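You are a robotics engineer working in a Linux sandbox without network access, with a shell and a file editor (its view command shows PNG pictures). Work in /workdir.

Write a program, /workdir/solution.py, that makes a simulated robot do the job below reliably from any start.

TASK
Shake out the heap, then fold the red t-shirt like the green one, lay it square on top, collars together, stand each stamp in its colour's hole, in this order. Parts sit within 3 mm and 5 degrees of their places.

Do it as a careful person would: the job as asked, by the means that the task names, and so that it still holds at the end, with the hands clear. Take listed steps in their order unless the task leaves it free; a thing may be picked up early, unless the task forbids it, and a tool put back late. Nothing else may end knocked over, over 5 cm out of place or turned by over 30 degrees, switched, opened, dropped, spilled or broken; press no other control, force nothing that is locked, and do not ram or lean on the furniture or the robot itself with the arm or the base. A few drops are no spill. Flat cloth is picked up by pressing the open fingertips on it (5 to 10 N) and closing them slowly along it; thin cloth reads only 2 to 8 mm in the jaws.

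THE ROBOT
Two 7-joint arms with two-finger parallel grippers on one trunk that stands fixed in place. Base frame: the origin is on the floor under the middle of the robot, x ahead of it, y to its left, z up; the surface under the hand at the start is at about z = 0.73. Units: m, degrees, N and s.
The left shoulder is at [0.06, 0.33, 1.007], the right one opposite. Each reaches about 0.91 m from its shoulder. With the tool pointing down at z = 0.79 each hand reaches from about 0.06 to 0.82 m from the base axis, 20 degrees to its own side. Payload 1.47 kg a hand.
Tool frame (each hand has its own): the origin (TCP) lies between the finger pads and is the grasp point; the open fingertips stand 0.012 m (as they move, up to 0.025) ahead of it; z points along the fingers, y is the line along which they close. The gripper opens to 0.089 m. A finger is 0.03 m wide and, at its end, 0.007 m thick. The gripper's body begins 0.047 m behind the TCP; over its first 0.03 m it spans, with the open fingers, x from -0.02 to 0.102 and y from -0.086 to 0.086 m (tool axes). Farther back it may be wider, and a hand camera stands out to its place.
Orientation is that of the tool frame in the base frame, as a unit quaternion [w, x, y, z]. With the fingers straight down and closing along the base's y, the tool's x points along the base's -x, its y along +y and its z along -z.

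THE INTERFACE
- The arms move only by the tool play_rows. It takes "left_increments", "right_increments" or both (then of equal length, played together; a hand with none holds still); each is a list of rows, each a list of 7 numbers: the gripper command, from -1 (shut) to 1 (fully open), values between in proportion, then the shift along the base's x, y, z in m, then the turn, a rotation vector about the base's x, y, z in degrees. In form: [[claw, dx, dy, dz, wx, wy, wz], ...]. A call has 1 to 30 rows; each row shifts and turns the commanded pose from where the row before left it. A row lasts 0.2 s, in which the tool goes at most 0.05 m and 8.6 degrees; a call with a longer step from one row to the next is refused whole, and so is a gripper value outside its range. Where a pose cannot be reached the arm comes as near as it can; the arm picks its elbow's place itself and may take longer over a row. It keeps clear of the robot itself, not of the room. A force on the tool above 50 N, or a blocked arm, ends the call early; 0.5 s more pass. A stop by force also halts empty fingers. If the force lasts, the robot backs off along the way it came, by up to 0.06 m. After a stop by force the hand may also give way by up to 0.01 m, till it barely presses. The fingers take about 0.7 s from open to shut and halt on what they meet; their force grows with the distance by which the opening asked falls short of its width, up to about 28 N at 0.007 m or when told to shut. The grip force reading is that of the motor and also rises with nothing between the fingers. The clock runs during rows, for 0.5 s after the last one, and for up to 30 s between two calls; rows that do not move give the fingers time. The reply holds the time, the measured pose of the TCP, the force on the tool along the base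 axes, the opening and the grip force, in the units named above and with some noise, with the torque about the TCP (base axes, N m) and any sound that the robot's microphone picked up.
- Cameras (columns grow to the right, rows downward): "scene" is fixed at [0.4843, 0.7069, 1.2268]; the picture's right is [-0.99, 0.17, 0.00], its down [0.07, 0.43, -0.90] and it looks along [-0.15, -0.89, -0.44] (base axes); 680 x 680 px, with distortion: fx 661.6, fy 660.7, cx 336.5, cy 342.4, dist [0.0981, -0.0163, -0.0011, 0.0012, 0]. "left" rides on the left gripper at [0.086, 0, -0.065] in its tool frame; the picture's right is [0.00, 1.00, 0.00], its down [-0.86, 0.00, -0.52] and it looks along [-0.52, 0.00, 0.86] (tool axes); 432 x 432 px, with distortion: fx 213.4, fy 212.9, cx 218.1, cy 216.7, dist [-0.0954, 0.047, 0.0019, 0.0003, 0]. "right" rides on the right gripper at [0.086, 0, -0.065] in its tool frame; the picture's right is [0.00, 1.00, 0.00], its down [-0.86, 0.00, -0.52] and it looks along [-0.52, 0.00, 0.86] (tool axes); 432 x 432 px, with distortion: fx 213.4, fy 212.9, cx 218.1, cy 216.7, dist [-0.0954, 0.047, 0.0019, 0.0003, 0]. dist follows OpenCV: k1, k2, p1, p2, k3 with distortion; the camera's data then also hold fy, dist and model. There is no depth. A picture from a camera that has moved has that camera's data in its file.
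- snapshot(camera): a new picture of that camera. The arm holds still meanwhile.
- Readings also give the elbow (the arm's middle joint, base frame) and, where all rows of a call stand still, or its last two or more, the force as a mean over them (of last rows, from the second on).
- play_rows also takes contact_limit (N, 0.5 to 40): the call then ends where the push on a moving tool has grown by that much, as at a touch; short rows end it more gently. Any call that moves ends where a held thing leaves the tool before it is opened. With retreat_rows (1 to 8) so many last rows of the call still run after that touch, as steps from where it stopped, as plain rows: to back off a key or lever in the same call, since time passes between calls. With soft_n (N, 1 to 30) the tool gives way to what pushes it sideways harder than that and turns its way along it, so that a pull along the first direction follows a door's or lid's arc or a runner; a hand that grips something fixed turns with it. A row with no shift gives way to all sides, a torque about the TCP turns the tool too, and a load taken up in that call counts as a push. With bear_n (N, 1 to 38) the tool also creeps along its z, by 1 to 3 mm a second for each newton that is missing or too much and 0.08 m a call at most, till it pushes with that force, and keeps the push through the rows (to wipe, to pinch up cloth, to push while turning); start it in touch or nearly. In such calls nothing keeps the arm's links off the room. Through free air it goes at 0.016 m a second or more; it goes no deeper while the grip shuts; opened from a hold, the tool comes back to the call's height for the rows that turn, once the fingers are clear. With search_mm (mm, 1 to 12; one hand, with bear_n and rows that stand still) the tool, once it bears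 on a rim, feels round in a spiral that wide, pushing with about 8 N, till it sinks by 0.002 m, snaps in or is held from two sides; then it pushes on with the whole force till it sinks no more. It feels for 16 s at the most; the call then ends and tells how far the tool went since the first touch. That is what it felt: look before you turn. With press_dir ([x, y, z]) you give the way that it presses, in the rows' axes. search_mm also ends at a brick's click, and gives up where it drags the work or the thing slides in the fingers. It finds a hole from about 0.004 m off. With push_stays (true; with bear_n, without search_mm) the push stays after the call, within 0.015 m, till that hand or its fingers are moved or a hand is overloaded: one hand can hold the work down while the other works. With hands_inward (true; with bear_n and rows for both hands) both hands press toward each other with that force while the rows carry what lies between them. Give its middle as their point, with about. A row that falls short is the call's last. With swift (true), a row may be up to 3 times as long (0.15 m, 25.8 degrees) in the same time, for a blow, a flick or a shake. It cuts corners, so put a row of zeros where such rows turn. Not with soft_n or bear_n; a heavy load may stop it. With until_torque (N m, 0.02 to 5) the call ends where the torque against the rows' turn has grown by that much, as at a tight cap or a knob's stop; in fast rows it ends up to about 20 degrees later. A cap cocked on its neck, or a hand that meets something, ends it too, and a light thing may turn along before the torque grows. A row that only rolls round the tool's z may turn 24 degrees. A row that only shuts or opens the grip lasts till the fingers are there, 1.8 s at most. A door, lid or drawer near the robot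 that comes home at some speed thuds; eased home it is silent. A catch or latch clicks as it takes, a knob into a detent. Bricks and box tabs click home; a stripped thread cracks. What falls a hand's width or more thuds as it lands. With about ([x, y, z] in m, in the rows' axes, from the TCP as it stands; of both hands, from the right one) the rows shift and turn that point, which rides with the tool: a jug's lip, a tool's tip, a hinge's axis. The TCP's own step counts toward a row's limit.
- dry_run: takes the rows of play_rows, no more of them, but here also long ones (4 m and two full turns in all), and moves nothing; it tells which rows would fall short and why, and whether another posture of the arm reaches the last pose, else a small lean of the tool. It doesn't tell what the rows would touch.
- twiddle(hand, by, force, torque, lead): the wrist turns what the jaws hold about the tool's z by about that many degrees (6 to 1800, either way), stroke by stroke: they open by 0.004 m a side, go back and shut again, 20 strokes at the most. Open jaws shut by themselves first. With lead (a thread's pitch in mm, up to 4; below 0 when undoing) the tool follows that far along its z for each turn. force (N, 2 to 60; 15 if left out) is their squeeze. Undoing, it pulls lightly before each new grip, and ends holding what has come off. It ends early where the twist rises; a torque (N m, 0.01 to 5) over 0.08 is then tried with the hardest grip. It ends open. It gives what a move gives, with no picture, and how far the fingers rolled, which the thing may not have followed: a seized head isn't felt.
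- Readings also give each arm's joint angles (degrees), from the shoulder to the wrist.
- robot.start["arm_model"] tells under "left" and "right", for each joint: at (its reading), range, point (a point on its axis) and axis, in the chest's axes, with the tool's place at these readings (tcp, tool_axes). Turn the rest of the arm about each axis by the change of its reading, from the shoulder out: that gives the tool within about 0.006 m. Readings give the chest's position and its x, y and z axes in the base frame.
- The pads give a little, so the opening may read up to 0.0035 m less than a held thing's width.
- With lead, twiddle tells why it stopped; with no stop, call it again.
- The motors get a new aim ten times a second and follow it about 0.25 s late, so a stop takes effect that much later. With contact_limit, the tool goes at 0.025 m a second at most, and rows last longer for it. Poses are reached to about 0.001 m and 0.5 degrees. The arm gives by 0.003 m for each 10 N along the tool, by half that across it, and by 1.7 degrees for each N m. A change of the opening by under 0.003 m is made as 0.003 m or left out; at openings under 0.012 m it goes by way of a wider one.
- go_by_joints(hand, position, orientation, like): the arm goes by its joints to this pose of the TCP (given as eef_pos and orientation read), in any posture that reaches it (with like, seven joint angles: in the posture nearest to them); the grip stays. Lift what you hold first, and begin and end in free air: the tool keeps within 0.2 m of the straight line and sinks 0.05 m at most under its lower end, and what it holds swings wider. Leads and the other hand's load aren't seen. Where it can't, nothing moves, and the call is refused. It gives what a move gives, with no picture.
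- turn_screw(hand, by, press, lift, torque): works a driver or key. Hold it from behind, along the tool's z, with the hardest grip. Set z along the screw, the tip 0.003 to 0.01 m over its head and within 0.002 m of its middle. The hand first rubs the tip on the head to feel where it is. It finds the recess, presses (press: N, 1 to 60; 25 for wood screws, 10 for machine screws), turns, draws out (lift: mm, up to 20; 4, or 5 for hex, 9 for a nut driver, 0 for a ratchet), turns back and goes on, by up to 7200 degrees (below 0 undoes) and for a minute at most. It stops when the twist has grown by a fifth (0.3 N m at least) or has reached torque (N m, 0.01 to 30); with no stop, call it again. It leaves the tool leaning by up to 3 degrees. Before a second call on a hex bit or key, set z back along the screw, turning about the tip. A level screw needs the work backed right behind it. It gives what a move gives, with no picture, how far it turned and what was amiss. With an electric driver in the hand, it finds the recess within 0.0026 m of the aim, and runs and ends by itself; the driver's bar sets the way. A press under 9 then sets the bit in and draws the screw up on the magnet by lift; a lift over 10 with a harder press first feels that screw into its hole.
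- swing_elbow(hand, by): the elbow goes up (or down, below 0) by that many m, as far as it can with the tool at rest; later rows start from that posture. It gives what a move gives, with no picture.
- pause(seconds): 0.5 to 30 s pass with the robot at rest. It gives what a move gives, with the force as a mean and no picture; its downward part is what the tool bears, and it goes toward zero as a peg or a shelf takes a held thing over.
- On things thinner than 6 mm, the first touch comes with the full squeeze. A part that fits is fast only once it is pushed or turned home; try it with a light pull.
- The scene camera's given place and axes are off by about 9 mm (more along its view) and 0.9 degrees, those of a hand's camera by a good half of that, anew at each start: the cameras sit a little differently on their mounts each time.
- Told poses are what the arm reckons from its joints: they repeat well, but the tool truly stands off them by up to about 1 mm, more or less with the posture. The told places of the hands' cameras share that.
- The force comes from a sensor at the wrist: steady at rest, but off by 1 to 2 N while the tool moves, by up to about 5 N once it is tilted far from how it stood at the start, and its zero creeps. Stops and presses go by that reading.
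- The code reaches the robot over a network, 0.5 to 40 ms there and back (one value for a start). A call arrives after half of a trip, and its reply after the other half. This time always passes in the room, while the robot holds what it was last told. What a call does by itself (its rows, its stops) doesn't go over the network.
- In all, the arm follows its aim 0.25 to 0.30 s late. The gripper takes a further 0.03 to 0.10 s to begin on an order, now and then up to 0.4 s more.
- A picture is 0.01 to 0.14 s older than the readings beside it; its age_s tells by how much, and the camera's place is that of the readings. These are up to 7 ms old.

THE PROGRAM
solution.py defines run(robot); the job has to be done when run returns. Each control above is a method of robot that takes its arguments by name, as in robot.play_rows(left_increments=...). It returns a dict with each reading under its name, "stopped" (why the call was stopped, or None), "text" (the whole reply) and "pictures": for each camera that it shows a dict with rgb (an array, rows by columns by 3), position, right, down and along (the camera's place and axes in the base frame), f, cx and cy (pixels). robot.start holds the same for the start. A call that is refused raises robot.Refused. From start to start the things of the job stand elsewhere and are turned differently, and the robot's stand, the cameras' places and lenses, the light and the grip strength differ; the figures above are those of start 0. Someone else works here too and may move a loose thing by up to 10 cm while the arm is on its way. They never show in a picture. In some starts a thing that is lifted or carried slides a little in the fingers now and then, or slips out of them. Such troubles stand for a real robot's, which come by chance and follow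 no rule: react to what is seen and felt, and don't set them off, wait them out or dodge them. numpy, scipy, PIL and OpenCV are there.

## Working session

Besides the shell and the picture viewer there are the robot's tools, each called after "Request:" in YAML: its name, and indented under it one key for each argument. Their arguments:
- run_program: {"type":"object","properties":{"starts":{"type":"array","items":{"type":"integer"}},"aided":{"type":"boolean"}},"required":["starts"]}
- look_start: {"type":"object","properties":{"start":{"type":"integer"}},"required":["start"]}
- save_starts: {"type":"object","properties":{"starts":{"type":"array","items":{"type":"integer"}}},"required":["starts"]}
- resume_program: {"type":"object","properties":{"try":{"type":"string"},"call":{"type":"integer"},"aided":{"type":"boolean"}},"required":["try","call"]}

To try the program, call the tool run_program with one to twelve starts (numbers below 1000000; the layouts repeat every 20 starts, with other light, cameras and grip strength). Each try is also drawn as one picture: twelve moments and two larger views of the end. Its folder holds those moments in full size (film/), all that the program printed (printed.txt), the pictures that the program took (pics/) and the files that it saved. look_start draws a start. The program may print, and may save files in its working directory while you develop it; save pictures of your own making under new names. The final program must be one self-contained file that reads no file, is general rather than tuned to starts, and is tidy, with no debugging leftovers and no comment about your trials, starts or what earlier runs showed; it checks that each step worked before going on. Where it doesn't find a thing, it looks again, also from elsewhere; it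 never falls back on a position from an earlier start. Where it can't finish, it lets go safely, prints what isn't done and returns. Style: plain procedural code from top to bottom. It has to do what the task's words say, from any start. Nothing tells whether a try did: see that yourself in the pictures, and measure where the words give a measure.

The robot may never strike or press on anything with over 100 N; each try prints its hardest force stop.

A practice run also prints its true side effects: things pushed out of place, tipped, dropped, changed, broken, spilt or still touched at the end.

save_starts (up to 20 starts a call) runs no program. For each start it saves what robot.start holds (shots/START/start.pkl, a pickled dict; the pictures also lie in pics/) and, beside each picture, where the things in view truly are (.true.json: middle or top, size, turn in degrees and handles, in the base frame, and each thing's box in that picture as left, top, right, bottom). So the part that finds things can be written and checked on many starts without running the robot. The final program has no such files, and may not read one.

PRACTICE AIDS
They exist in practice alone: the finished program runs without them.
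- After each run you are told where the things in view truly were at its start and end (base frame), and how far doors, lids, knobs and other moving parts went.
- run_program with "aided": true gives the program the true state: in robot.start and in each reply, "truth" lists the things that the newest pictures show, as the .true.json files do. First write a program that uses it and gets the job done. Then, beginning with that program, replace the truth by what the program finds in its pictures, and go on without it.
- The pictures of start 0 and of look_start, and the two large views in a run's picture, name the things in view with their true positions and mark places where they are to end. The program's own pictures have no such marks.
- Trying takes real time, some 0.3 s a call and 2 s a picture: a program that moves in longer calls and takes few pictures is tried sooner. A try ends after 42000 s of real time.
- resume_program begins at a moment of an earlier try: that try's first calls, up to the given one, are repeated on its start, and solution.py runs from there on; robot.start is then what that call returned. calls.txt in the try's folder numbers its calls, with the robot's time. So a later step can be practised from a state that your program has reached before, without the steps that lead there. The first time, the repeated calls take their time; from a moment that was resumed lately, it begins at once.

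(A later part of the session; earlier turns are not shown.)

Request:
run_program:
  starts: [0,1,2,4,5,6,7,8,9,10,13,15]
  aided: true

```text
start 0: the program ran to its end; ended at 245 s after 143 calls; force stops 0; side effects: none; picture: runs/009_start0/film.png
truly, at the start (base frame, m): red t-shirt middle [0.429, 0.168, 0.758], its own corners (two of the hem, then the upper outer ends) [[0.465, 0.223, 0.732], [0.373, 0.222, 0.732], [0.338, 0.201, 0.731], [0.52, 0.186, 0.731]], the middle of its top edge [0.379, 0.08, 0.732], 20% lying open; red peg stamp middle [0.68, -0.219, 0.758], turned -70.0 degrees; orange peg stamp middle [0.627, -0.098, 0.758], turned -68.0 degrees; yellow peg stamp middle [0.665, -0.285, 0.758], turned -101.0 degrees; green peg stamp middle [0.601, -0.187, 0.758], turned -107.0 degrees; blue peg stamp middle [0.586, -0.362, 0.758], turned -116.0 degrees; purple peg stamp middle [0.552, -0.259, 0.758], turned -94.0 degrees; folded green t-shirt middle [0.367, -0.268, 0.744], turned -91.0 degrees; gift tray middle [0.367, -0.245, 0.742], turned -90.0 degrees
truly, at the end (base frame, m): red t-shirt middle [0.429, 0.168, 0.758], its own corners (two of the hem, then the upper outer ends) [[0.465, 0.223, 0.732], [0.373, 0.222, 0.732], [0.338, 0.201, 0.731], [0.52, 0.186, 0.731]], the middle of its top edge [0.379, 0.08, 0.732], 20% lying open; red peg stamp middle [0.48, -0.123, 0.762], turned 20.0 degrees; orange peg stamp middle [0.433, -0.125, 0.762], turned -68.0 degrees; yellow peg stamp middle [0.388, -0.124, 0.762], turned -100.0 degrees; green peg stamp middle [0.601, -0.187, 0.758], turned -107.0 degrees; blue peg stamp middle [0.586, -0.362, 0.758], turned -116.0 degrees; purple peg stamp middle [0.25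, -0.125, 0.762], turned -139.0 degrees; folded green t-shirt middle [0.366, -0.265, 0.744], turned -91.0 degrees; gift tray middle [0.366, -0.242, 0.742], turned -90.0 degrees

start 1: the program ran to its end; ended at 251 s after 148 calls; force stops 0; side effects: none; picture: runs/009_start1/film.png
truly, at the start (base frame, m): red t-shirt middle [0.419, 0.15, 0.758], its own corners (two of the hem, then the upper outer ends) [[0.406, 0.085, 0.732], [0.491, 0.122, 0.732], [0.515, 0.154, 0.731], [0.341, 0.099, 0.731]], the middle of its top edge [0.431, 0.251, 0.732], 20% lying open; red peg stamp middle [0.674, -0.138, 0.758], turned -116.0 degrees; orange peg stamp middle [0.596, -0.18, 0.758], turned -115.0 degrees; yellow peg stamp middle [0.611, -0.41, 0.758], turned -53.0 degrees; green peg stamp middle [0.647, -0.181, 0.758], turned -102.0 degrees; blue peg stamp middle [0.67, -0.327, 0.758], turned -118.0 degrees; purple peg stamp middle [0.574, -0.279, 0.758], turned -124.0 degrees; folded green t-shirt middle [0.367, -0.268, 0.744], turned -91.0 degrees; gift tray middle [0.367, -0.245, 0.742], turned -90.0 degrees
truly, at the end (base frame, m): red t-shirt middle [0.419, 0.15, 0.758], its own corners (two of the hem, then the upper outer ends) [[0.406, 0.085, 0.732], [0.491, 0.122, 0.732], [0.515, 0.154, 0.731], [0.341, 0.099, 0.731]], the middle of its top edge [0.431, 0.251, 0.732], 20% lying open; red peg stamp middle [0.484, -0.129, 0.762], turned -116.0 degrees; orange peg stamp middle [0.437, -0.129, 0.762], turned -115.0 degrees; yellow peg stamp middle [0.392, -0.129, 0.762], turned -112.0 degrees; green peg stamp middle [0.346, -0.129, 0.762], turned -128.0 degrees; blue peg stamp middle [0.67, -0.327, 0.758], turned -118.0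 degrees; purple peg stamp middle [0.254, -0.129, 0.762], turned -169.0 degrees; folded green t-shirt middle [0.369, -0.269, 0.744], turned -91.0 degrees; gift tray middle [0.368, -0.246, 0.742], turned -90.0 degrees

start 2: the program ran to its end; ended at 243 s after 137 calls; force stops 0; side effects: none; picture: runs/009_start2/film.png
truly, at the start (base frame, m): red t-shirt middle [0.431, 0.154, 0.758], its own corners (two of the hem, then the upper outer ends) [[0.489, 0.124, 0.732], [0.478, 0.215, 0.732], [0.454, 0.248, 0.731], [0.458, 0.065, 0.731]], the middle of its top edge [0.337, 0.194, 0.732], 20% lying open; red peg stamp middle [0.644, -0.242, 0.758], turned -57.0 degrees; orange peg stamp middle [0.686, -0.157, 0.758], turned -102.0 degrees; yellow peg stamp middle [0.659, -0.292, 0.758], turned -124.0 degrees; green peg stamp middle [0.598, -0.227, 0.758], turned -54.0 degrees; blue peg stamp middle [0.578, -0.345, 0.758], turned -60.0 degrees; purple peg stamp middle [0.608, -0.128, 0.758], turned -67.0 degrees; folded green t-shirt middle [0.367, -0.268, 0.744], turned -91.0 degrees; gift tray middle [0.367, -0.245, 0.742], turned -90.0 degrees
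truly, at the end (base frame, m): red t-shirt middle [0.431, 0.154, 0.758], its own corners (two of the hem, then the upper outer ends) [[0.489, 0.124, 0.732], [0.478, 0.215, 0.732], [0.454, 0.248, 0.731], [0.458, 0.065, 0.731]], the middle of its top edge [0.337, 0.194, 0.732], 20% lying open; red peg stamp middle [0.48, -0.133, 0.762], turned -57.0 degrees; orange peg stamp middle [0.432, -0.133, 0.762], turned -101.0 degrees; yellow peg stamp middle [0.386, -0.133, 0.762], turned -79.0 degrees; green peg stamp middle [0.341, -0.133, 0.762], turned -54.0 degrees; blue peg stamp middle [0.578, -0.345, 0.758], turned -60.0 degrees; purple peg stamp middle [0.249, -0.132, 0.762], turned -67.0 degrees; folded green t-shirt middle [0.364, -0.273, 0.744], turned -91.0 degrees; gift tray middle [0.363, -0.249, 0.742], turned -90.0 degrees

start 4: the program ran to its end; ended at 269 s after 149 calls; force stops 0; side effects: none; picture: runs/009_start4/film.png
truly, at the start (base frame, m): red t-shirt middle [0.432, 0.164, 0.758], its own corners (two of the hem, then the upper outer ends) [[0.492, 0.191, 0.732], [0.413, 0.238, 0.732], [0.373, 0.239, 0.731], [0.519, 0.129, 0.731]], the middle of its top edge [0.343, 0.115, 0.732], 20% lying open; red peg stamp middle [0.636, -0.302, 0.758], turned -106.0 degrees; orange peg stamp middle [0.608, -0.185, 0.758], turned -75.0 degrees; yellow peg stamp middle [0.623, -0.356, 0.758], turned -76.0 degrees; green peg stamp middle [0.58, -0.127, 0.758], turned -65.0 degrees; blue peg stamp middle [0.579, -0.309, 0.758], turned -61.0 degrees; purple peg stamp middle [0.684, -0.109, 0.758], turned -106.0 degrees; folded green t-shirt middle [0.367, -0.268, 0.744], turned -91.0 degrees; gift tray middle [0.367, -0.245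, 0.742], turned -90.0 degrees
truly, at the end (base frame, m): red t-shirt middle [0.432, 0.164, 0.758], its own corners (two of the hem, then the upper outer ends) [[0.492, 0.191, 0.732], [0.413, 0.238, 0.732], [0.373, 0.239, 0.731], [0.519, 0.129, 0.731]], the middle of its top edge [0.343, 0.115, 0.732], 20% lying open; red peg stamp middle [0.478, -0.126, 0.762], turned -106.0 degrees; orange peg stamp middle [0.431, -0.127, 0.762], turned -76.0 degrees; yellow peg stamp middle [0.384, -0.127, 0.762], turned -121.0 degrees; green peg stamp middle [0.339, -0.128, 0.762], turned -64.0 degrees; blue peg stamp middle [0.579, -0.309, 0.758], turned -61.0 degrees; purple peg stamp middle [0.247, -0.129, 0.762], turned -47.0 degrees; folded green t-shirt middle [0.365, -0.268, 0.744], turned -90.0 degrees; gift tray middle [0.364, -0.244, 0.742], turned -89.0 degrees

start 5: the program ran to its end; ended at 257 s after 134 calls; force stops 0; side effects: none; picture: runs/009_start5/film.png
truly, at the start (base frame, m): red t-shirt middle [0.438, 0.165, 0.757], its own corners (two of the hem, then the upper outer ends) [[0.446, 0.172, 0.731], [0.389, 0.158, 0.731], [0.35, 0.149, 0.732], [0.527, 0.186, 0.731]], the middle of its top edge [0.338, 0.204, 0.733], 24% lying open; red peg stamp middle [0.622, -0.308, 0.758], turned -60.0 degrees; orange peg stamp middle [0.607, -0.135, 0.758], turned -109.0 degrees; yellow peg stamp middle [0.672, -0.285, 0.758], turned -65.0 degrees; green peg stamp middle [0.663, -0.197, 0.758], turned -120.0 degrees; blue peg stamp middle [0.659, -0.378, 0.758], turned -113.0 degrees; purple peg stamp middle [0.618, -0.256, 0.758], turned -79.0 degrees; folded green t-shirt middle [0.367, -0.268, 0.744], turned -91.0 degrees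; gift tray middle [0.367, -0.245, 0.742], turned -90.0 degrees
truly, at the end (base frame, m): red t-shirt middle [0.438, 0.165, 0.757], its own corners (two of the hem, then the upper outer ends) [[0.446, 0.172, 0.731], [0.389, 0.158, 0.731], [0.35, 0.149, 0.732], [0.527, 0.186, 0.731]], the middle of its top edge [0.338, 0.204, 0.733], 24% lying open; red peg stamp middle [0.476, -0.125, 0.78], turned -59.0 degrees; orange peg stamp middle [0.436, -0.12, 0.762], turned -109.0 degrees; yellow peg stamp middle [0.391, -0.121, 0.762], turned -58.0 degrees; green peg stamp middle [0.345, -0.122, 0.762], turned -120.0 degrees; blue peg stamp middle [0.299, -0.122, 0.762], turned -171.0 degrees; purple peg stamp middle [0.253, -0.122, 0.762], turned -138.0 degrees; folded green t-shirt middle [0.37, -0.261, 0.744], turned -91.0 degrees; gift tray middle [0.369, -0.238, 0.742], turned -89.0 degrees

start 6: the program ran to its end; ended at 231 s after 139 calls; force stops 0; side effects: none; picture: runs/009_start6/film.png
truly, at the start (base frame, m): red t-shirt middle [0.413, 0.166, 0.758], its own corners (two of the hem, then the upper outer ends) [[0.356, 0.199, 0.732], [0.364, 0.107, 0.732], [0.387, 0.074, 0.731], [0.39, 0.256, 0.731]], the middle of its top edge [0.505, 0.122, 0.732], 20% lying open; red peg stamp middle [0.667, -0.193, 0.758], turned -106.0 degrees; orange peg stamp middle [0.581, -0.105, 0.758], turned -109.0 degrees; yellow peg stamp middle [0.623, -0.354, 0.758], turned -78.0 degrees; green peg stamp middle [0.642, -0.127, 0.758], turned -74.0 degrees; blue peg stamp middle [0.581, -0.297, 0.758], turned -112.0 degrees; purple peg stamp middle [0.543, -0.234, 0.758], turned -88.0 degrees; folded green t-shirt middle [0.367,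 -0.268, 0.744], turned -91.0 degrees; gift tray middle [0.367, -0.245, 0.742], turned -90.0 degrees
truly, at the end (base frame, m): red t-shirt middle [0.413, 0.166, 0.758], its own corners (two of the hem, then the upper outer ends) [[0.356, 0.199, 0.732], [0.364, 0.107, 0.732], [0.387, 0.074, 0.731], [0.39, 0.256, 0.731]], the middle of its top edge [0.505, 0.122, 0.732], 20% lying open; red peg stamp middle [0.483, -0.126, 0.762], turned -106.0 degrees; orange peg stamp middle [0.436, -0.127, 0.762], turned -109.0 degrees; yellow peg stamp middle [0.39, -0.127, 0.762], turned -107.0 degrees; green peg stamp middle [0.345, -0.127, 0.762], turned -74.0 degrees; blue peg stamp middle [0.581, -0.297, 0.758], turned -112.0 degrees; purple peg stamp middle [0.253, -0.127, 0.762], turned -119.0 degrees; folded green t-shirt middle [0.368, -0.267, 0.744], turned -91.0 degrees; gift tray middle [0.367, -0.244, 0.742], turned -90.0 degrees

start 7: the program ran to its end; ended at 255 s after 147 calls; force stops 0; side effects: none; picture: runs/009_start7/film.png
truly, at the start (base frame, m): red t-shirt middle [0.431, 0.166, 0.758], its own corners (two of the hem, then the upper outer ends) [[0.484, 0.204, 0.732], [0.398, 0.235, 0.732], [0.358, 0.228, 0.731], [0.523, 0.15, 0.731]], the middle of its top edge [0.353, 0.1, 0.732], 21% lying open; red peg stamp middle [0.677, -0.247, 0.758], turned -53.0 degrees; orange peg stamp middle [0.597, -0.192, 0.758], turned -81.0 degrees; yellow peg stamp middle [0.675, -0.404, 0.758], turned -92.0 degrees; green peg stamp middle [0.639, -0.139, 0.758], turned -73.0 degrees; blue peg stamp middle [0.599, -0.241, 0.758], turned -107.0 degrees; purple peg stamp middle [0.552, -0.252, 0.758], turned -68.0 degrees;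 folded green t-shirt middle [0.367, -0.268, 0.744], turned -91.0 degrees; gift tray middle [0.367, -0.245, 0.742], turned -90.0 degrees
truly, at the end (base frame, m): red t-shirt middle [0.431, 0.166, 0.758], its own corners (two of the hem, then the upper outer ends) [[0.484, 0.204, 0.732], [0.398, 0.235, 0.732], [0.358, 0.228, 0.731], [0.523, 0.15, 0.731]], the middle of its top edge [0.353, 0.1, 0.732], 21% lying open; red peg stamp middle [0.484, -0.128, 0.762], turned -53.0 degrees; orange peg stamp middle [0.436, -0.129, 0.762], turned -20.0 degrees; yellow peg stamp middle [0.392, -0.129, 0.762], turned -151.0 degrees; green peg stamp middle [0.345, -0.129, 0.762], turned -73.0 degrees; blue peg stamp middle [0.599, -0.241, 0.758], turned -107.0 degrees; purple peg stamp middle [0.254, -0.128, 0.762], turned -99.0 degrees; folded green t-shirt middle [0.368, -0.269, 0.744], turned -92.0 degrees; gift tray middle [0.368, -0.245, 0.742], turned -90.0 degrees

start 8: the program ran to its end; ended at 234 s after 133 calls; force stops 0; side effects: none; picture: runs/009_start8/film.png
truly, at the start (base frame, m): red t-shirt middle [0.416, 0.151, 0.758], its own corners (two of the hem, then the upper outer ends) [[0.384, 0.094, 0.732], [0.475, 0.103, 0.732], [0.509, 0.126, 0.731], [0.326, 0.127, 0.731]], the middle of its top edge [0.459, 0.244, 0.732], 20% lying open; red peg stamp middle [0.597, -0.263, 0.758], turned -87.0 degrees; orange peg stamp middle [0.609, -0.105, 0.758], turned -119.0 degrees; yellow peg stamp middle [0.623, -0.386, 0.758], turned -82.0 degrees; green peg stamp middle [0.667, -0.226, 0.758], turned -109.0 degrees; blue peg stamp middle [0.558, -0.274, 0.758], turned -92.0 degrees; purple peg stamp middle [0.567, -0.17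, 0.758], turned -63.0 degrees; folded green t-shirt middle [0.367, -0.268, 0.744], turned -91.0 degrees; gift tray middle [0.367, -0.245, 0.742], turned -90.0 degrees
truly, at the end (base frame, m): red t-shirt middle [0.416, 0.151, 0.758], its own corners (two of the hem, then the upper outer ends) [[0.384, 0.094, 0.732], [0.475, 0.103, 0.732], [0.509, 0.126, 0.731], [0.326, 0.127, 0.731]], the middle of its top edge [0.459, 0.244, 0.732], 20% lying open; red peg stamp middle [0.611, -0.233, 0.741], turned -28.0 degrees; orange peg stamp middle [0.43, -0.131, 0.762], turned -121.0 degrees; yellow peg stamp middle [0.631, -0.333, 0.741], turned -58.0 degrees; green peg stamp middle [0.337, -0.133, 0.762], turned -109.0 degrees; blue peg stamp middle [0.558, -0.274, 0.758], turned -92.0 degrees; purple peg stamp middle [0.245, -0.134, 0.762], turned -33.0 degrees; folded green t-shirt middle [0.363, -0.273, 0.744], turned -91.0 degrees; gift tray middle [0.362, -0.25, 0.742], turned -89.0 degrees

start 9: the program ran to its end; ended at 263 s after 149 calls; force stops 0; side effects: none; picture: runs/009_start9/film.png
truly, at the start (base frame, m): red t-shirt middle [0.429, 0.168, 0.758], its own corners (two of the hem, then the upper outer ends) [[0.464, 0.223, 0.732], [0.373, 0.221, 0.732], [0.338, 0.2, 0.731], [0.52, 0.187, 0.731]], the middle of its top edge [0.38, 0.079, 0.732], 20% lying open; red peg stamp middle [0.649, -0.256, 0.758], turned -62.0 degrees; orange peg stamp middle [0.613, -0.182, 0.758], turned -95.0 degrees; yellow peg stamp middle [0.549, -0.263, 0.758], turned -68.0 degrees; green peg stamp middle [0.602, -0.138, 0.758], turned -70.0 degrees; blue peg stamp middle [0.659, -0.38, 0.758], turned -50.0 degrees; purple peg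 stamp middle [0.561, -0.19, 0.758], turned -109.0 degrees; folded green t-shirt middle [0.367, -0.268, 0.744], turned -91.0 degrees; gift tray middle [0.367, -0.245, 0.742], turned -90.0 degrees
truly, at the end (base frame, m): red t-shirt middle [0.429, 0.168, 0.758], its own corners (two of the hem, then the upper outer ends) [[0.464, 0.223, 0.732], [0.373, 0.221, 0.732], [0.338, 0.2, 0.731], [0.52, 0.187, 0.731]], the middle of its top edge [0.38, 0.079, 0.732], 20% lying open; red peg stamp middle [0.473, -0.13, 0.762], turned -62.0 degrees; orange peg stamp middle [0.431, -0.13, 0.768], turned -34.0 degrees; yellow peg stamp middle [0.38, -0.131, 0.762], turned -68.0 degrees; green peg stamp middle [0.602, -0.138, 0.758], turned -70.0 degrees; blue peg stamp middle [0.289, -0.132, 0.762], turned -109.0 degrees; purple peg stamp middle [0.243, -0.133, 0.762], turned -79.0 degrees; folded green t-shirt middle [0.36, -0.272, 0.744], turned -90.0 degrees; gift tray middle [0.359, -0.248, 0.742], turned -89.0 degrees

start 10: the program ran to its end; ended at 247 s after 137 calls; force stops 0; side effects: none; picture: runs/009_start10/film.png
truly, at the start (base frame, m): red t-shirt middle [0.414, 0.167, 0.758], its own corners (two of the hem, then the upper outer ends) [[0.358, 0.202, 0.732], [0.361, 0.111, 0.732], [0.382, 0.076, 0.731], [0.395, 0.258, 0.731]], the middle of its top edge [0.503, 0.118, 0.732], 20% lying open; red peg stamp middle [0.613, -0.223, 0.758], turned -87.0 degrees; orange peg stamp middle [0.685, -0.152, 0.758], turned -106.0 degrees; yellow peg stamp middle [0.673, -0.377, 0.758], turned -90.0 degrees; green peg stamp middle [0.63, -0.156, 0.758], turned -74.0 degrees; blue peg stamp middle [0.55, -0.313, 0.758], turned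 -58.0 degrees; purple peg stamp middle [0.571, -0.189, 0.758], turned -102.0 degrees; folded green t-shirt middle [0.367, -0.268, 0.744], turned -91.0 degrees; gift tray middle [0.367, -0.245, 0.742], turned -90.0 degrees
truly, at the end (base frame, m): red t-shirt middle [0.414, 0.167, 0.758], its own corners (two of the hem, then the upper outer ends) [[0.358, 0.202, 0.732], [0.361, 0.111, 0.732], [0.382, 0.076, 0.731], [0.395, 0.258, 0.731]], the middle of its top edge [0.503, 0.118, 0.732], 20% lying open; red peg stamp middle [0.479, -0.125, 0.762], turned -87.0 degrees; orange peg stamp middle [0.431, -0.126, 0.762], turned -105.0 degrees; yellow peg stamp middle [0.387, -0.128, 0.762], turned -149.0 degrees; green peg stamp middle [0.339, -0.128, 0.762], turned -75.0 degrees; blue peg stamp middle [0.295, -0.13, 0.762], turned -87.0 degrees; purple peg stamp middle [0.249, -0.13, 0.762], turned -83.0 degrees; folded green t-shirt middle [0.367, -0.268, 0.744], turned -90.0 degrees; gift tray middle [0.366, -0.245, 0.742], turned -89.0 degrees

start 13: the program ran to its end; ended at 291 s after 138 calls; force stops 0; side effects: none; picture: runs/009_start13/film.png
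truly, at the start (base frame, m): red t-shirt middle [0.438, -0.047, 0.757], its own corners (two of the hem, then the upper outer ends) [[0.448, -0.047, 0.731], [0.396, -0.02, 0.731], [0.361, -0.001, 0.732], [0.519, -0.09, 0.731]], the middle of its top edge [0.388, 0.048, 0.733], 25% lying open; red peg stamp middle [0.674, -0.532, 0.758], turned -102.0 degrees; orange peg stamp middle [0.596, -0.331, 0.758], turned -73.0 degrees; yellow peg stamp middle [0.571, -0.586, 0.758], turned -121.0 degrees; green peg stamp middle [0.662, -0.432, 0.758], turned -88.0 degrees; blue peg stamp middle [0.549, -0.486, 0.758], turned -53.0 degrees; purple peg stamp middle [0.597, -0.478, 0.758], turned -76.0 degrees; folded green t-shirt middle [0.368, -0.468, 0.744], turned -91.0 degrees; gift tray middle [0.367, -0.445, 0.742], turned -90.0 degrees
truly, at the end (base frame, m): red t-shirt middle [0.438, -0.047, 0.757], its own corners (two of the hem, then the upper outer ends) [[0.448, -0.047, 0.731], [0.396, -0.02, 0.731], [0.361, -0.001, 0.732], [0.519, -0.09, 0.731]], the middle of its top edge [0.388, 0.048, 0.733], 25% lying open; red peg stamp middle [0.454, -0.317, 0.763], turned -119.0 degrees; orange peg stamp middle [0.425, -0.326, 0.762], turned -78.0 degrees; yellow peg stamp middle [0.378, -0.326, 0.762], turned 179.0 degrees; green peg stamp middle [0.332, -0.326, 0.762], turned -88.0 degrees; blue peg stamp middle [0.549, -0.486, 0.758], turned -53.0 degrees; purple peg stamp middle [0.241, -0.326, 0.762], turned -46.0 degrees; gift tray middle [0.356, -0.443, 0.742], turned -90.0 degrees

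start 15: the program ran to its end; ended at 295 s after 162 calls; force stops 0; side effects: none; picture: runs/009_start15/film.png
truly, at the start (base frame, m): red t-shirt middle [0.415, 0.145, 0.757], its own corners (two of the hem, then the upper outer ends) [[0.414, 0.134, 0.731], [0.443, 0.186, 0.731], [0.463, 0.22, 0.732], [0.369, 0.065, 0.731]], the middle of its top edge [0.511, 0.191, 0.733], 24% lying open; red peg stamp middle [0.648, -0.192, 0.758], turned -68.0 degrees; orange peg stamp middle [0.576, -0.123, 0.758], turned -80.0 degrees; yellow peg stamp middle [0.612, -0.259, 0.758], turned -74.0 degrees; green peg stamp middle [0.601, -0.205, 0.758], turned -81.0 degrees; blue peg stamp middle [0.682, -0.266, 0.758], turned -51.0 degrees; purple peg stamp middle [0.651, -0.144, 0.758], turned -103.0 degrees; folded green t-shirt middle [0.367, -0.268, 0.744], turned -91.0 degrees; gift tray middle [0.367, -0.245, 0.742], turned -90.0 degrees
truly, at the end (base frame, m): red t-shirt middle [0.415, 0.145, 0.757], its own corners (two of the hem, then the upper outer ends) [[0.414, 0.134, 0.731], [0.443, 0.186, 0.731], [0.463, 0.22, 0.732], [0.369, 0.065, 0.731]], the middle of its top edge [0.511, 0.191, 0.733], 24% lying open; red peg stamp middle [0.486, -0.131, 0.762], turned -68.0 degrees; orange peg stamp middle [0.44, -0.131, 0.762], turned -80.0 degrees; yellow peg stamp middle [0.394, -0.131, 0.762], turned -74.0 degrees; green peg stamp middle [0.349, -0.132, 0.762], turned -98.0 degrees; blue peg stamp middle [0.303, -0.132, 0.762], turned -54.0 degrees; purple peg stamp middle [0.255, -0.132, 0.762], turned -42.0 degrees; folded green t-shirt middle [0.372, -0.272, 0.744], turned -91.0 degrees; gift tray middle [0.372, -0.249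, 0.742], turned -90.0 degrees
```

```bash
cd /workdir; ls; ls runs | tail -30; wc -l src/*.py dev/*.py; cat src/a_head.py src/b_motion.py
```

```text
__pycache__
dev
pics
runs
shots
solution.py
src
start0
tmp
005_start16
005_start17
005_start2
005_start3
005_start4
005_start5
005_start6
006_start13
006_start33
007_start0
007_start1
007_start2
007_start3
007_start4
007_start5
008_start13
008_start15
008_start9
009_start0
009_start1
009_start10
009_start13
009_start15
009_start2
009_start4
009_start5
009_start6
009_start7
009_start8
009_start9
   55 src/a_head.py
  211 src/b_motion.py
  194 src/c_see.py
   99 src/f_stamps.py
   20 src/g_main.py
  151 dev/base.py
   19 dev/e1.py
   43 dev/e2.py
  126 dev/e3.py
   26 dev/e4.py
   10 dev/events.py
   26 dev/fake.py
    4 dev/ids.py
   56 dev/kfake.py
   26 dev/kin.py
    5 dev/m_stamps.py
   40 dev/off.py
   20 dev/sheet.py
   34 dev/show.py
   13 dev/srep.py
   32 dev/vis.py
   47 dev/wrap.py
 1257 total
"""Shake out a t-shirt, fold it, lay it on the folded one and stand the stamps in their holes.

A hand's state is (x, y, z, yaw, lean x, lean y, opening): the hand's camera looks toward
`yaw`, the fingers close across that direction and point `lean` degrees off straight down.
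"""
import time

import cv2
import numpy as np
from scipy.ndimage import map_coordinates
from scipy.optimize import least_squares, linear_sum_assignment
from scipy.spatial.transform import Rotation

HANDS = ('left', 'right')
DOWN = np.diag([-1.0, 1.0, -1.0])
TABLE = 0.73
WIDE = 0.0888
HOME = {'left': (0.44, 0.40, 1.10), 'right': (0.52, -0.27, 1.12)}
CAMERA = np.array([0.086, 0, -0.065])

STRIP_Z = TABLE + 0.024
RING_RADIUS = 0.020
RING_PITCH = 0.0462
STAMP_RADIUS = 0.011
STAMP_HEIGHT = 0.056

# Shares of red, green and blue under white light.
COLOURS = ('red', 'orange', 'yellow', 'green', 'blue', 'purple')
TINTS = {'red': (0.57, 0.20, 0.23), 'orange': (0.56, 0.30, 0.14), 'yellow': (0.47, 0.41, 0.12),
         'green': (0.22, 0.45, 0.33), 'blue': (0.20, 0.29, 0.51), 'purple': (0.31, 0.21, 0.48),
         'wood': (0.385, 0.338, 0.277), 'card': (0.44, 0.345, 0.215), 'white': (0.333, 0.333, 0.333)}

state = {}


def unit(v):
    return np.asarray(v, float) / max(np.linalg.norm(v), 1e-9)


def length(v):
    return np.linalg.norm(v, axis=-1)


def angle(v):
    return float(np.degrees(np.arctan2(v[1], v[0])))


def heading(degrees):
    return np.stack([np.cos(np.radians(degrees)), np.sin(np.radians(degrees))], -1)


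def wrap(degrees):
    return (degrees + 180) % 360 - 180


# ---------------------------------------------------------------- moving

def at(xy=None, z=None, yaw=None, lean=None, width=None):
    """A hand's state; what is left out stays as it was."""
    s = np.full(7, np.nan)
    for place, value in ((slice(0, 2), xy), (2, z), (3, yaw), (slice(4, 6), lean), (6, width)):
        if value is not None:
            s[place] = value
    return s


def filled(first, *changes):
    """The states that follow from a first one by a series of changes."""
    states = [first]
    for change in changes:
        states.append(np.where(np.isnan(change), states[-1], change))
    return np.array(states)


def frame(s):
    lean = Rotation.from_rotvec(s[..., [5, 4, 4]] * [1, -1, 0], degrees=True)
    return (lean * Rotation.from_rotvec(s[..., 3:4] * [0, 0, 1], degrees=True)).as_matrix() @ DOWN


def reading(hand, name):
    return np.array(state['reply'][hand + '_' + name], float)


def tool_axes(hand):
    return Rotation.from_quat(np.roll(reading(hand, 'orientation'), -1)).as_matrix()


def measured(hand, near):
    """The state that the hand reads, with the opening and the nearest yaw of `near`."""
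    axes = tool_axes(hand)
    lean = unit(axes[:2, 2]) * np.degrees(np.arccos(np.clip(-axes[2, 2], -1, 1)))
    level = Rotation.from_rotvec([-lean[1], lean[0], 0], degrees=True).apply(axes[:, 0])
    return np.array([*reading(hand, 'eef_pos'), near[3] + wrap(angle(-level) - near[3]), *lean, near[6]])


def call(name, **arguments):
    state['reply'] = getattr(state['robot'], name)(**arguments)
    return state['reply']


def go(*legs, **options):
    """Moves along straight legs, each {hand: state}; tells whether the end was reached.

    A leg may also give its least number of `rows`, or the longest `step` of a row.
    """
    hands = [h for h in HANDS if any(h in leg for leg in legs)]
    track = {h: [state['aim'][h]] for h in hands}
    for leg in legs:
        ends = {h: filled(track[h][-1], leg.get(h, at())) for h in hands}
        step = leg.get('step', 0.048)
        need = max(max(length((b - a)[:3]) / step, length((b - a)[3:6]) / (160 * max(step, 0.048))) for a, b in ends.values())
        rows = max(leg.get('rows', 1), int(np.ceil(need)))
        for h, (a, b) in ends.items():
            track[h] += list(np.linspace(a, b, rows + 1)[1:])
    for first in range(0, len(track[hands[0]]) - 1, 30):
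        part = {h: np.array(track[h][first:first + 31]) for h in hands}
        rows = {}
        for h, s in part.items():
            turns = Rotation.from_matrix(frame(s[1:]) @ frame(s[:-1]).transpose(0, 2, 1)).as_rotvec(degrees=True)
            rows[h + '_increments'] = np.c_[np.clip(2 * s[1:, 6] / WIDE - 1, -1, 1), np.diff(s[:, :3], axis=0), turns].tolist()
        reply = call('play_rows', **rows, **options)
        short = bool(reply['stopped']) or 'out of reach' in reply['text']
        for h, s in part.items():
            nearest = s[np.argmin(length(s[:, :3] - reading(h, 'eef_pos')))]
            state['aim'][h] = measured(h, nearest) if short else s[-1]
        if short:
            return False
    return True


def shoulder(hand):
    return np.array(state['model'][hand]['point'][0]) + state['chest']


def reach_lean(hand, xy, z):
    """The least lean away from the shoulder at which the arm reaches a place with ease."""
    away = np.asarray(xy) - shoulder(hand)[:2]
    leans = np.arange(60.0)
    cos, sin = heading(leans).T
    wrist = np.hypot(length(away) - 0.076 * cos - 0.247 * sin, z - shoulder(hand)[2] + 0.247 * cos - 0.076 * sin)
    return unit(away) * leans[np.argmin(np.maximum(wrist, 0.61))]


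# ---------------------------------------------------------------- choosing postures

TOOL_BALLS = np.array([[0, 0, -0.25], [0, 0, -0.17], [0, 0, -0.10], [0, 0.045, -0.06], [0, -0.045, -0.06], [0.085, 0, -0.075], [0, 0, 0]])
BALL_RADII = np.array([0.08, 0.065, 0.06, 0.08, 0.06, 0.05, 0.05, 0.045, 0.045, 0.042, 0.03, 0.03, 0.027, 0.025])
ELBOW_TILTS = np.array([(0, 0), (90, 12), (90, 24), (90, 38), (-90, -12), (-90, -24), (-90, -38), (-90, 15)])


def arm_pose(hand, joints):
    """For many sets of joint angles: the TCP, the tool's axes and each joint's point and axis."""
    model = state['model'][hand]
    axes, origin = np.tile(np.eye(3), (len(joints), 1, 1)), np.tile(state['chest'], (len(joints), 1))
    points, directions = [], []
    for point, axis, change in zip(np.array(model['point']), np.array(model['axis']), (joints - model['at']).T):
        points.append(axes @ point + origin)
        directions.append(axes @ axis)
        axes = axes @ Rotation.from_rotvec(np.outer(change, axis), degrees=True).as_matrix()
        origin = points[-1] - axes @ point
    return axes @ model['tcp'] + origin, axes @ np.array(model['tool_axes']).T, np.stack(points, 1), np.stack(directions, 1)


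def step_toward(hand, joints, states):
    """One least-norm step of the joints toward the states, as the robot's own solver takes it."""
    tcp, axes, points, directions = arm_pose(hand, joints)
    jacobian = np.concatenate([np.cross(directions, tcp[:, None] - points), directions], 2)
    error = np.c_[states[:, :3] - tcp, Rotation.from_matrix(frame(states) @ axes.transpose(0, 2, 1)).as_rotvec()]
    push = np.linalg.solve(jacobian.transpose(0, 2, 1) @ jacobian + 1e-4 * np.eye(6), error[..., None])
    return joints + np.clip(np.degrees(jacobian @ push)[..., 0], -30, 30)


def arm_balls(hand, joints):
    """Balls that cover the arm, and the room (m) left to the wall, the post and the arm's limits."""
    tcp, axes, points, directions = arm_pose(hand, joints)
    top, elbow, wrist = points[:, 1], points[:, 3], points[:, 5]
    links = np.stack([(top + elbow) / 2, elbow, elbow - 0.06 * directions[:, 3], (2 * elbow + wrist) / 3, (elbow + 2 * wrist) / 3,
                      wrist - 0.045 * directions[:, 5], wrist + 0.045 * directions[:, 5]], 1)
    balls = np.concatenate([links, tcp[:, None] + TOOL_BALLS @ axes.transpose(0, 2, 1)], 1)
    low, high = np.array(state['model'][hand]['range']).T
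    return balls, np.min([(balls[..., 1] - BALL_RADII).min(1) - state['wall'],
                          (length(balls[..., :2]) - BALL_RADII).min(1),
                          0.002 * np.minimum(joints - low, high - joints).min(1),
                          0.655 - length(wrist - top)], 0)


def rehearse(hand, ways):
    """Follows each way with the arm's model, from several postures at its first state.

    Gives for each trial: the way's number, the first posture, the balls along it and the least room.
    """
    number = np.repeat(np.arange(len(ways)), len(ELBOW_TILTS))
    states = np.asarray(ways)[number]
    side = 1 if hand == 'right' else -1
    bearing = angle(states[0, 0, :2] - shoulder(hand)[:2])
    swivel, tilt = np.tile(ELBOW_TILTS, (len(ways), 1)).T
    joints = np.tile([0.0, 0, 0, 105, 0, 85, 0], (len(states), 1))
    joints[:, 0], joints[:, 1], joints[:, 2] = side * bearing + swivel, tilt, -swivel
    joints[:, 6] = side * wrap(bearing + 180 - states[:, 0, 3])
    for rounds in range(16):
        joints[:, 1] = np.where((tilt != 0) & (rounds < 12), tilt, joints[:, 1])
        joints = step_toward(hand, joints, states[:, 0])
    first, now = joints, reading(hand, 'joint angles')
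    room = np.min([arm_balls(hand, now + (first - now) * share)[1] + 0.03 * (1 - share) for share in (0.25, 0.5, 0.75, 1.0)], 0)
    track = []
    for a, b in zip(states.transpose(1, 0, 2), states.transpose(1, 0, 2)[1:]):
        steps = int(max(length((b - a)[:, :3]).max() / 0.1, length((b - a)[:, 3:6]).max() / 24)) + 1
        for quarter in np.array_split(np.linspace(a, b, 4 * steps + 1)[1:], 4):
            for between in quarter:
                before, joints = joints, step_toward(hand, joints, between)
                balls, free = arm_balls(hand, joints)
                room = np.min([room, free, 0.005 * (20 - np.abs(joints - before).max(1))], 0)
            track.append(balls)
    return number, first, np.stack(track, 1), room


def best_plan(ways, costs=None):
    """Of each hand's possible ways (rows of states, all equally long) the roomiest set.

    Gives its room and {hand: (way, first posture)}; a hand without ways keeps still.
    """
    trials = {}
    for h in HANDS:
        if h in ways:
            number, first, balls, room = rehearse(h, ways[h])
            worth = np.minimum(room, 0.04) + 0.05 * room - 2e-5 * np.abs(first - reading(h, 'joint angles'))[:, :3].max(1)
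            worth -= np.asarray(costs[h])[number] if costs else 0
            keep = np.argsort(-worth)[:30 if len(ways) == 2 else 300]
            trials[h] = number[keep], first[keep], balls[keep], room[keep], worth[keep]
        else:
            trials[h] = None, None, arm_balls(h, reading(h, 'joint angles')[None])[0][None], np.ones(1), np.zeros(1)
    left, right = trials['left'], trials['right']
    apart = length(left[2][:, None, :, :, None] - right[2][None, :, :, None]) - BALL_RADII - BALL_RADII[:, None]
    apart = apart.min((2, 3, 4))
    worth = left[4][:, None] + right[4] + np.minimum(apart, 0.04) + 0.05 * apart
    picks = dict(zip(HANDS, np.unravel_index(np.argmax(worth), worth.shape)))
    room = min(apart[picks['left'], picks['right']], *(trials[h][3][picks[h]] for h in HANDS))
    return room, {h: (np.array(ways[h][trials[h][0][picks[h]]]), trials[h][1][picks[h]]) for h in ways}


def from_home(hand, *changes):
    """A way that begins at the hand's home, already turned to its first yaw."""
    return filled(at(HOME[hand][:2], HOME[hand][2], changes[0][3], (0, 0), state['aim'][hand][6]), *changes)


def take_posture(hand, s, joints):
    try:
        reply = call('go_by_joints', hand=hand, position=s[:3].tolist(), like=joints.tolist(),
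                     orientation=np.roll(Rotation.from_matrix(frame(s)).as_quat(), 1).tolist())
    except state['robot'].Refused:
        return False
    s = np.r_[s[:6], state['aim'][hand][6]]
    state['aim'][hand] = measured(hand, s) if reply['stopped'] else s
    return not reply['stopped']


def begin_plan(plan):
    return all(take_posture(h, way[0], joints) for h, (way, joints) in plan.items())


def go_home(*hands):
    """Rises clear of the table, then goes home."""
    go({h: at(z=max(state['aim'][h][2], 0.90)) for h in hands},
       {h: at(HOME[h][:2], HOME[h][2], lean=(0, 0), width=WIDE) for h in hands})
```

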